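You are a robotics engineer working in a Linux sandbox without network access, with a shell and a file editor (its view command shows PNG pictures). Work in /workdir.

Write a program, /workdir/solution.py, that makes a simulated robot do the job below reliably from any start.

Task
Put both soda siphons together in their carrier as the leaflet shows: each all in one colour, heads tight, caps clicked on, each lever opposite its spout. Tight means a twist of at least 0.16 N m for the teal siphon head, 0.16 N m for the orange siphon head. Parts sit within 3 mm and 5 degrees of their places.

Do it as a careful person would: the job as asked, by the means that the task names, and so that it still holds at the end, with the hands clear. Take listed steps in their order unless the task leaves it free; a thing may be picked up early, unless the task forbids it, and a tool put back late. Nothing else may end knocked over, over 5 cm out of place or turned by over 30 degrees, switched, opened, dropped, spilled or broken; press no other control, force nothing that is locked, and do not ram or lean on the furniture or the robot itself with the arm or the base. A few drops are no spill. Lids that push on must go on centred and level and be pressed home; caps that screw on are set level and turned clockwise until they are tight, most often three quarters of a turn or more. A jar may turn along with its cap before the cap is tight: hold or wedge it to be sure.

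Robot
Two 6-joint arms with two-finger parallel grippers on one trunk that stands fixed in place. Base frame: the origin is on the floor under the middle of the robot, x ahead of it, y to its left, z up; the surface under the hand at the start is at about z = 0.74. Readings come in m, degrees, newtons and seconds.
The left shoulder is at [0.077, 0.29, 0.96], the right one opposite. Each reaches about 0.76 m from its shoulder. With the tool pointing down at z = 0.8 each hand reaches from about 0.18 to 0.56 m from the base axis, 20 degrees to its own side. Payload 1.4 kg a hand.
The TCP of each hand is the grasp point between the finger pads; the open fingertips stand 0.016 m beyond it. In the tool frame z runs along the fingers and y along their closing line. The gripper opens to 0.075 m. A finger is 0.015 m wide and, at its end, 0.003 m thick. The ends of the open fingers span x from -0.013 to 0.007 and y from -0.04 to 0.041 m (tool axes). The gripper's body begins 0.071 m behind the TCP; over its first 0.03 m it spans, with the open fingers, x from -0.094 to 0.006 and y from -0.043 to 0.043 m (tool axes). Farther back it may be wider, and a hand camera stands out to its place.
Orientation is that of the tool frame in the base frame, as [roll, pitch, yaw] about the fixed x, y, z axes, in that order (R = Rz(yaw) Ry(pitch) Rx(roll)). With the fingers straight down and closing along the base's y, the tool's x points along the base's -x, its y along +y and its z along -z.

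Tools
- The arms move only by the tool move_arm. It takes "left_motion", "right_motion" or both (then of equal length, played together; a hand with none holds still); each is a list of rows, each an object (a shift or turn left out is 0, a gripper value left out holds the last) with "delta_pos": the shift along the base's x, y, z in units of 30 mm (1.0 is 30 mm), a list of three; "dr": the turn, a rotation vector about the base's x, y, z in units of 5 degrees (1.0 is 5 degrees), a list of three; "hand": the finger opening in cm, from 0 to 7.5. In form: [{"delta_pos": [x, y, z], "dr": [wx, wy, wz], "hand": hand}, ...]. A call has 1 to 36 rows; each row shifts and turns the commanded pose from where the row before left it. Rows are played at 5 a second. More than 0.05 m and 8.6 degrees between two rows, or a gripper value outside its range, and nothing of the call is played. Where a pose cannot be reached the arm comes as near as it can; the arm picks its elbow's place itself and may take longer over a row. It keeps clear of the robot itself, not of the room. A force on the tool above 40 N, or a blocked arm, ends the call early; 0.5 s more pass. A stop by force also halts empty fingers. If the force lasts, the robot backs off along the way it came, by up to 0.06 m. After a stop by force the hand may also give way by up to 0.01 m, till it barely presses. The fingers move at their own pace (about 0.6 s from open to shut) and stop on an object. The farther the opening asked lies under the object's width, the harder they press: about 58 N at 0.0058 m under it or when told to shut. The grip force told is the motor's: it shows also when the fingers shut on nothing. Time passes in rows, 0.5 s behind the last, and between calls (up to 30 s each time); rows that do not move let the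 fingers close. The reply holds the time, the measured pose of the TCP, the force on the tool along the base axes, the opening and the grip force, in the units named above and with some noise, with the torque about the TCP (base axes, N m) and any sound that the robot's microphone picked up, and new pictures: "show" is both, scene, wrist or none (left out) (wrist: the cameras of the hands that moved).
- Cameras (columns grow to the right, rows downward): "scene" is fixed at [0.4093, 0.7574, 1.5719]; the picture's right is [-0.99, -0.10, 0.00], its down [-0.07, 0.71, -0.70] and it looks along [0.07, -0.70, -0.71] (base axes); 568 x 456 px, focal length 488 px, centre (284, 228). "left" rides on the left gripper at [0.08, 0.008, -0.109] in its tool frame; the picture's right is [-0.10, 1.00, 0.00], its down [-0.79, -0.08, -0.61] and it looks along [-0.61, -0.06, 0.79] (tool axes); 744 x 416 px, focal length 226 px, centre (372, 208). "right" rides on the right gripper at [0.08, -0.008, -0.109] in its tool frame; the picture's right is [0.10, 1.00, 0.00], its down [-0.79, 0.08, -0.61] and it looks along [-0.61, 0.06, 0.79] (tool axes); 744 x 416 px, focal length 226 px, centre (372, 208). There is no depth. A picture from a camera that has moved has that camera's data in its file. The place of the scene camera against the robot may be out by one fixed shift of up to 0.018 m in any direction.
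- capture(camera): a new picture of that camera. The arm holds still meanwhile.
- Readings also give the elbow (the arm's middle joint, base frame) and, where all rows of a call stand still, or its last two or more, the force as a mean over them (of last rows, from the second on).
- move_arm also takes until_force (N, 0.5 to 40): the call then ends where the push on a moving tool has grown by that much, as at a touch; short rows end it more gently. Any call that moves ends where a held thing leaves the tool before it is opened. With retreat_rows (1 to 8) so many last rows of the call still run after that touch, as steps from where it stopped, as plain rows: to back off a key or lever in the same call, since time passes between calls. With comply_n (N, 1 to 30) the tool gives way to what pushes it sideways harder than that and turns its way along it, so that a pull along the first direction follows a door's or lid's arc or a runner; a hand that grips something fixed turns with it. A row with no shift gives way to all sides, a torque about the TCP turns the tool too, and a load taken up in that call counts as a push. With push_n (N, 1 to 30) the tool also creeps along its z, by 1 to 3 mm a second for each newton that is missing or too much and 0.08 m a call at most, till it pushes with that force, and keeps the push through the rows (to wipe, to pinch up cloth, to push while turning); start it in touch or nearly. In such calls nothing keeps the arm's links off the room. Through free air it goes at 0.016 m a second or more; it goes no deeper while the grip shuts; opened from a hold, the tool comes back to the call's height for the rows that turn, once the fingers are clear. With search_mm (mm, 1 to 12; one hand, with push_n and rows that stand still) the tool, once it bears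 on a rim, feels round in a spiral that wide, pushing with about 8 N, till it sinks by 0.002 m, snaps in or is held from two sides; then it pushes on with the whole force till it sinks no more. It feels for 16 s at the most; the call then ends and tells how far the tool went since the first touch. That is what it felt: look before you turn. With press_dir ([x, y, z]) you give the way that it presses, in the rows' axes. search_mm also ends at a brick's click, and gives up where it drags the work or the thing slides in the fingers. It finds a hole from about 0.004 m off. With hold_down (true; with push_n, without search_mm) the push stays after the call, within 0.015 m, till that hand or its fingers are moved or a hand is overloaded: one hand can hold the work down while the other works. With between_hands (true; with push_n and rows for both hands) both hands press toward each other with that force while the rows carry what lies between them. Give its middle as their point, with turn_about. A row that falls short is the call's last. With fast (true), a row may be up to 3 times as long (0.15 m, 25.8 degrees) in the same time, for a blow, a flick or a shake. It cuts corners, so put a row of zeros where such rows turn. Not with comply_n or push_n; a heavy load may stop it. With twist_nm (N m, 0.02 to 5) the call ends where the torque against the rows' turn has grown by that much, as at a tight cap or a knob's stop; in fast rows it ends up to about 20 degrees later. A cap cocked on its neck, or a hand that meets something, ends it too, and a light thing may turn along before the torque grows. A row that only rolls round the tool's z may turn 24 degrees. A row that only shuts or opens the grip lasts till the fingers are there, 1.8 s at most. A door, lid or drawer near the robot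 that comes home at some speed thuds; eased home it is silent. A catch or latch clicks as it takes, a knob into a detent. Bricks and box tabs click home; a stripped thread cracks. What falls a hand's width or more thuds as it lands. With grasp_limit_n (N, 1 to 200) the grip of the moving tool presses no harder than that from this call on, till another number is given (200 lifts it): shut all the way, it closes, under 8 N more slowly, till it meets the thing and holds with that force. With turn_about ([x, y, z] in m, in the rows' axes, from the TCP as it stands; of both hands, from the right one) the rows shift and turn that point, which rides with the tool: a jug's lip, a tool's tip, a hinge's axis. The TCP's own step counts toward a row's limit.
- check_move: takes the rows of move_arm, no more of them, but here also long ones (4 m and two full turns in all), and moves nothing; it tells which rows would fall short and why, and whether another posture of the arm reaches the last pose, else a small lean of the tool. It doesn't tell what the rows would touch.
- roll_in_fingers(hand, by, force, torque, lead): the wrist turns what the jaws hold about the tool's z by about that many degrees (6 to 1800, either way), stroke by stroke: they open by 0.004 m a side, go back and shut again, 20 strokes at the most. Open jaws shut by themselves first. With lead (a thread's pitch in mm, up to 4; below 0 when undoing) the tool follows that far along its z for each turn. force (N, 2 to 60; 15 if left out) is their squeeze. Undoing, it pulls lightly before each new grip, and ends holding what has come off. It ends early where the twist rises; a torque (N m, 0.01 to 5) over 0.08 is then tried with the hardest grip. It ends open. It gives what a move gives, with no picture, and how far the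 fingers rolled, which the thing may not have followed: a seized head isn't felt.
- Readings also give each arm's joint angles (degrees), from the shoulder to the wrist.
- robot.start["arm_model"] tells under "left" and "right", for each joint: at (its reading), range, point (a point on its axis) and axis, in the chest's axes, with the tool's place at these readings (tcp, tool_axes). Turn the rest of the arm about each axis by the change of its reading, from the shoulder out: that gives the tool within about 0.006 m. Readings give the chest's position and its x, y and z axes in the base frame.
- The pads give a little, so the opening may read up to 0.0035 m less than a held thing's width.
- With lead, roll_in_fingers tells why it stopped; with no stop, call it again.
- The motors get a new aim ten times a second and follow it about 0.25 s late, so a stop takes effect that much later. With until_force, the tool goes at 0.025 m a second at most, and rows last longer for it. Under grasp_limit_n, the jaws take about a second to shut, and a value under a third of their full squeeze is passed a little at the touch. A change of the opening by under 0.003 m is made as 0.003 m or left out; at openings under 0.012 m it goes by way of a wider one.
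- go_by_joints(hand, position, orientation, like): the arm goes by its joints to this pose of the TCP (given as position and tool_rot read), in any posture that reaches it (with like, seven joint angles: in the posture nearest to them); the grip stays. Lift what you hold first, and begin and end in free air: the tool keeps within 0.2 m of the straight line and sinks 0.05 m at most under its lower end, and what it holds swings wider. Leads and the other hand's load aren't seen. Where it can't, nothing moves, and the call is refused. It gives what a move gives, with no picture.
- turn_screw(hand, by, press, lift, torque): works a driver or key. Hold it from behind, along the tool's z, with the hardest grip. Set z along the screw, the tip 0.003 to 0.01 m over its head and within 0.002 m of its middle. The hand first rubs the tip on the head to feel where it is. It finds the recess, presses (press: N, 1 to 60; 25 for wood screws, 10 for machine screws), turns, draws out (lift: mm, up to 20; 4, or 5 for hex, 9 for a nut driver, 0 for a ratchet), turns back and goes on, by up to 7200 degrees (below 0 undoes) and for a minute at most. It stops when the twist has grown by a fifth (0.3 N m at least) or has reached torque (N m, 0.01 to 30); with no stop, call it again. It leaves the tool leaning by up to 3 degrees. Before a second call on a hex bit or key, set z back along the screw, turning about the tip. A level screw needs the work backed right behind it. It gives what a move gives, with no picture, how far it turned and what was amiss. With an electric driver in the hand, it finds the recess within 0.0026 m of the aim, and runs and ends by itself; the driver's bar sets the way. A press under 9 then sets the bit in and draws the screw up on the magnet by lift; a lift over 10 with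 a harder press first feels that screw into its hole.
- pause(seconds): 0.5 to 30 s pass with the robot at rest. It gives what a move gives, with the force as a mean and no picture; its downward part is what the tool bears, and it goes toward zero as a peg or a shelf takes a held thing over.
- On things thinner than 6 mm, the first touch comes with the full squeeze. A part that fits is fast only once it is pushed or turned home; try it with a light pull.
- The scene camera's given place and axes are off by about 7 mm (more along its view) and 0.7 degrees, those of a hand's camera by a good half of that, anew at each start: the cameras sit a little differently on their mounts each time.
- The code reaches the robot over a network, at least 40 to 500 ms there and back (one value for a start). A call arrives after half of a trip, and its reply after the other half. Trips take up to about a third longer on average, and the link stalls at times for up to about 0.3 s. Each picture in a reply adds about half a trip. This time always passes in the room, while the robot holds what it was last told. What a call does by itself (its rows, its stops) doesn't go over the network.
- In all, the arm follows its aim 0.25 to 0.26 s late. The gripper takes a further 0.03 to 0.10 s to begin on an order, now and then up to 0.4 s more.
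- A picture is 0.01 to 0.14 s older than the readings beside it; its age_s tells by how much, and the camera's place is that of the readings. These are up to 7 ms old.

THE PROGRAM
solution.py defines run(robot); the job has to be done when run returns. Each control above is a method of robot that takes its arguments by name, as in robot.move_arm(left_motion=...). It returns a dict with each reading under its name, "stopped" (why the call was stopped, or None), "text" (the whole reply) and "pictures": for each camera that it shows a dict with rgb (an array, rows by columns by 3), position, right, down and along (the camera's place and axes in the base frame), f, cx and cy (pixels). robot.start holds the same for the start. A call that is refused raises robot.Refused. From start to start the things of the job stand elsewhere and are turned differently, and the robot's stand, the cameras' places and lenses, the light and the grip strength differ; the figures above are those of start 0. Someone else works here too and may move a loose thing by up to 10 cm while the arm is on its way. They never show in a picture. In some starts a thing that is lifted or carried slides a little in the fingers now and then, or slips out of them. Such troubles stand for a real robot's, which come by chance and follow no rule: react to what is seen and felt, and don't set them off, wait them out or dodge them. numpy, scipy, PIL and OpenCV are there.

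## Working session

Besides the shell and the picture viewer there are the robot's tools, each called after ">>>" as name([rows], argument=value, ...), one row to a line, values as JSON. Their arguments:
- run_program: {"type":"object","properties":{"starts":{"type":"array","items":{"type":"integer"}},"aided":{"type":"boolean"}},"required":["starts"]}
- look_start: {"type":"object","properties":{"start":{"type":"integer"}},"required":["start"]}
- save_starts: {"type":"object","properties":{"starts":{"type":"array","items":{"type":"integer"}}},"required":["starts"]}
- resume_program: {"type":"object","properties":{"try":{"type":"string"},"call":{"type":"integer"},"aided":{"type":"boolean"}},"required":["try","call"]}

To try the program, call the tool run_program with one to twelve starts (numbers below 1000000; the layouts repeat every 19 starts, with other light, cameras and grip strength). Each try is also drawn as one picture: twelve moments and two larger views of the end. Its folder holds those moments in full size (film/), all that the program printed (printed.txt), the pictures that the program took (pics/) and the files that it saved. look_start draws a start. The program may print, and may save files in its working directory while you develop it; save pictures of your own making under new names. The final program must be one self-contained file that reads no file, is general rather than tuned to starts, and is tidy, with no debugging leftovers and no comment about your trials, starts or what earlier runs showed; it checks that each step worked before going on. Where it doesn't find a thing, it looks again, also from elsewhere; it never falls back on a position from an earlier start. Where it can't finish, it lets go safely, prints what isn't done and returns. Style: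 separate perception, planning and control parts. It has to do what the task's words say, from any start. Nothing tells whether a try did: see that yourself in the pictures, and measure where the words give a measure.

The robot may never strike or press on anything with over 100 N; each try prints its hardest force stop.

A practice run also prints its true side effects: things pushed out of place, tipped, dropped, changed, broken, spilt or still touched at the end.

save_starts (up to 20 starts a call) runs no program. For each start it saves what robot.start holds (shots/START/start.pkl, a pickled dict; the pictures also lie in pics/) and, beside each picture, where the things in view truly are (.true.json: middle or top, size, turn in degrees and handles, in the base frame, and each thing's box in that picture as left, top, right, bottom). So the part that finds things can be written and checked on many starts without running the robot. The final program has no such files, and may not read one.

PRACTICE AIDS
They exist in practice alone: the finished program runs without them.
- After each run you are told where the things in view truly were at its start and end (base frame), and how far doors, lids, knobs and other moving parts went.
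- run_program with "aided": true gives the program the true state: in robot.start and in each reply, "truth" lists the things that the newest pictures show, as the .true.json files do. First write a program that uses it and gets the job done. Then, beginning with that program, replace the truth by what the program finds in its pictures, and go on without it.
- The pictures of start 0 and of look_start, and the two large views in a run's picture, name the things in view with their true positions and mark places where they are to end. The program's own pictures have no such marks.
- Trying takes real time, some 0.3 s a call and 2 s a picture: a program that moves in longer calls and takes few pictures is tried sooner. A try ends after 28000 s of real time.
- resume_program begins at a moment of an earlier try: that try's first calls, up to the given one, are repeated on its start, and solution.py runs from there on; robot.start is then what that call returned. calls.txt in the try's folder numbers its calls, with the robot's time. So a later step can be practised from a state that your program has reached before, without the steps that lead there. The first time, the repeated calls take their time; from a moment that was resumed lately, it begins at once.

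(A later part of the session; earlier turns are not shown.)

View /workdir/v/end044.png

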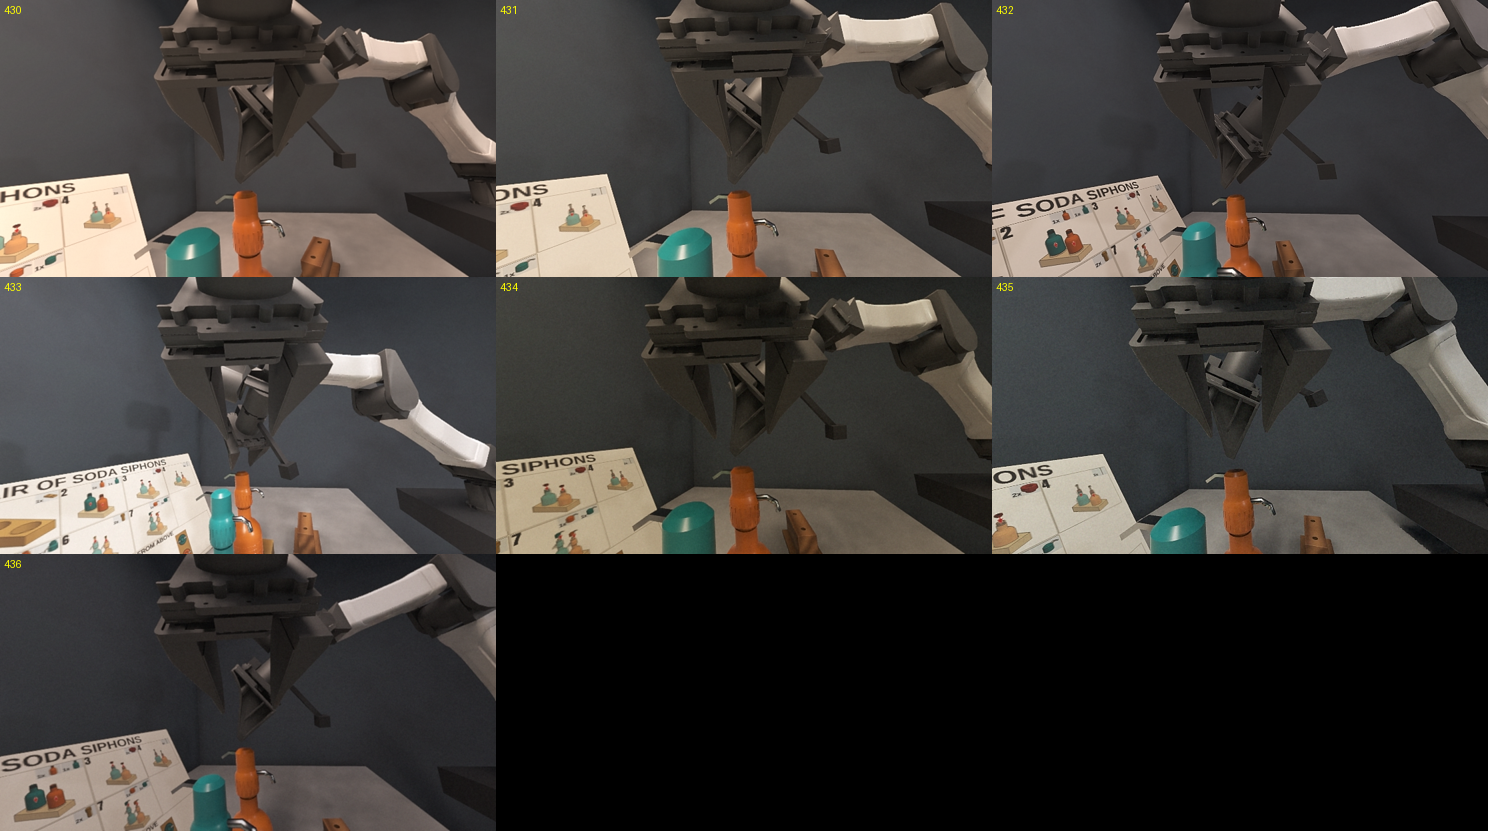

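View /workdir/v/scene_last.png

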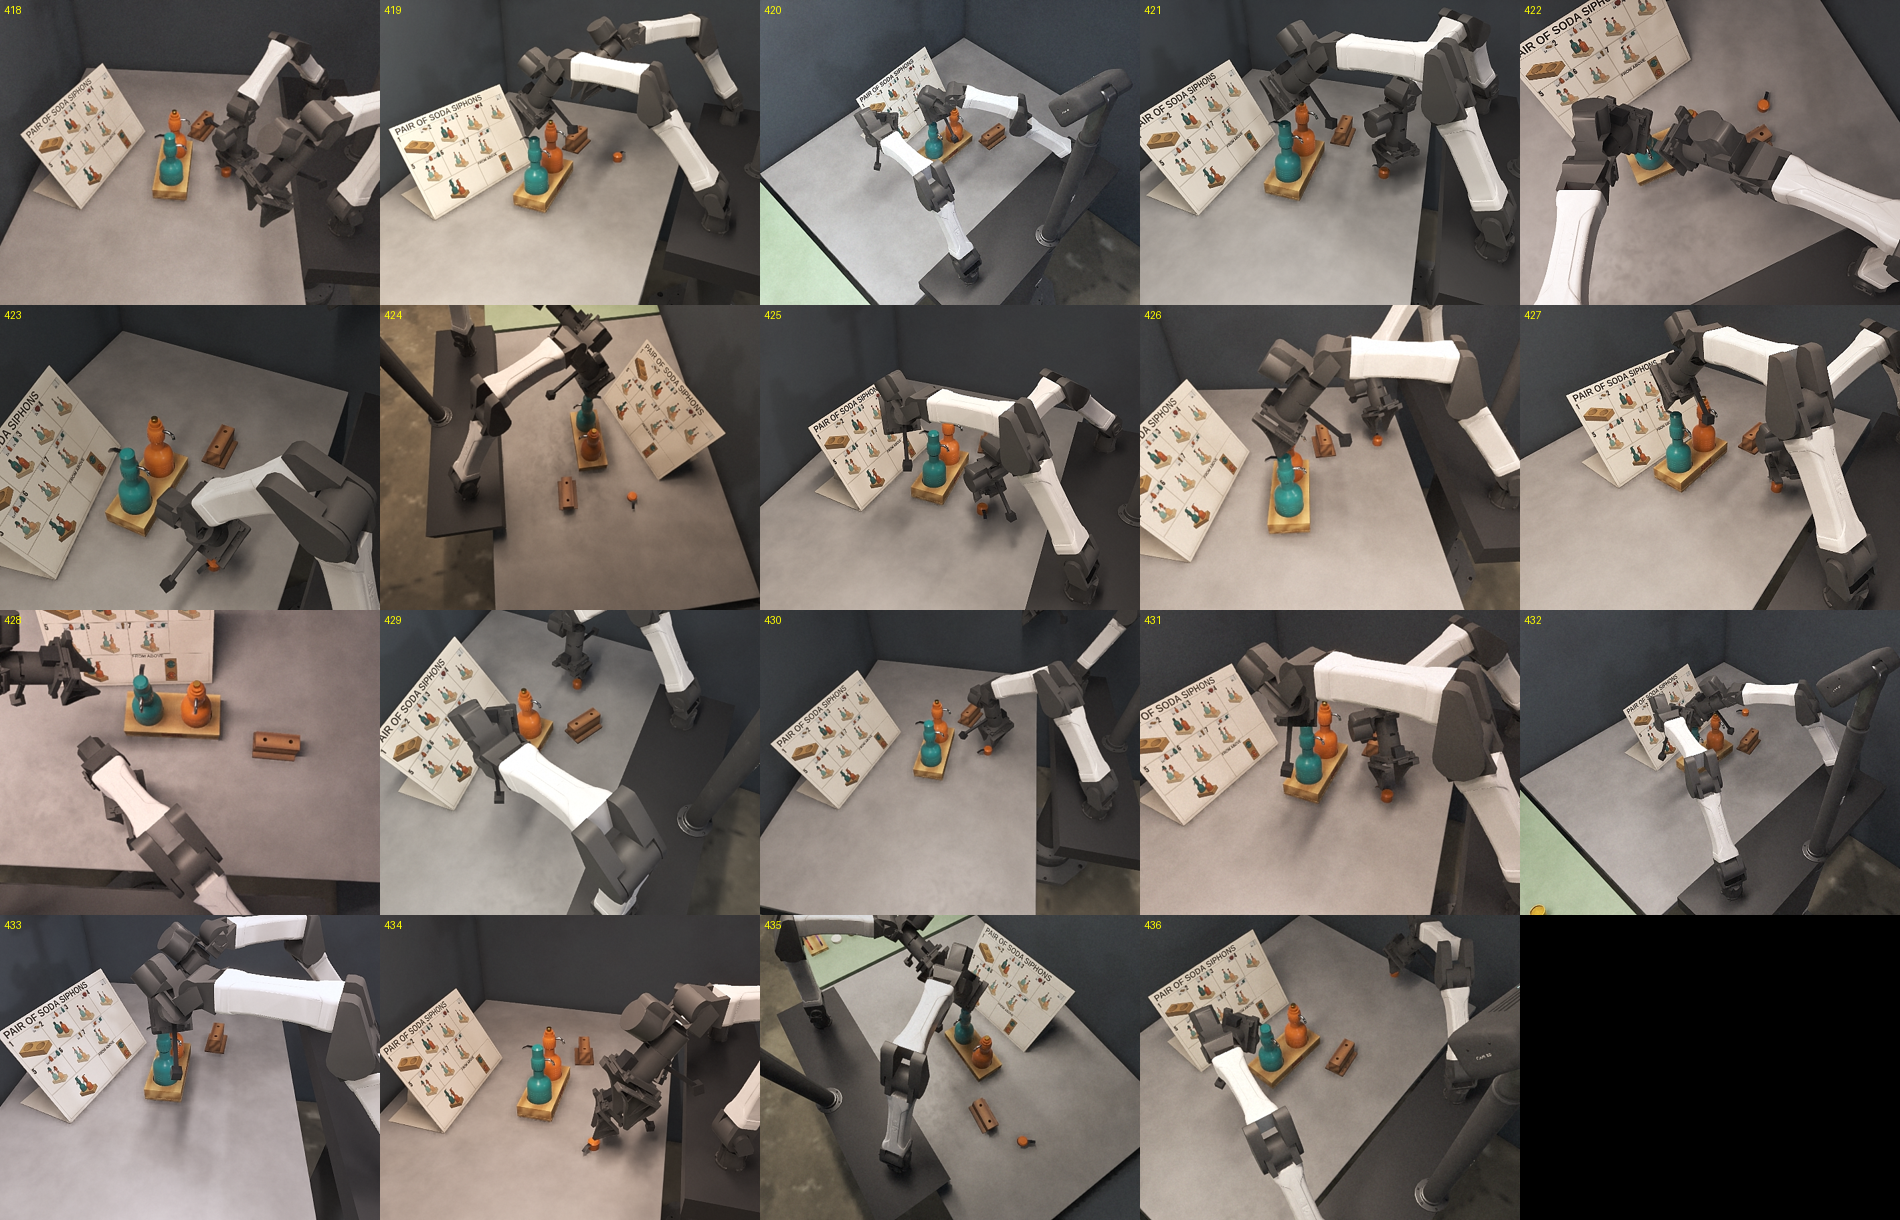

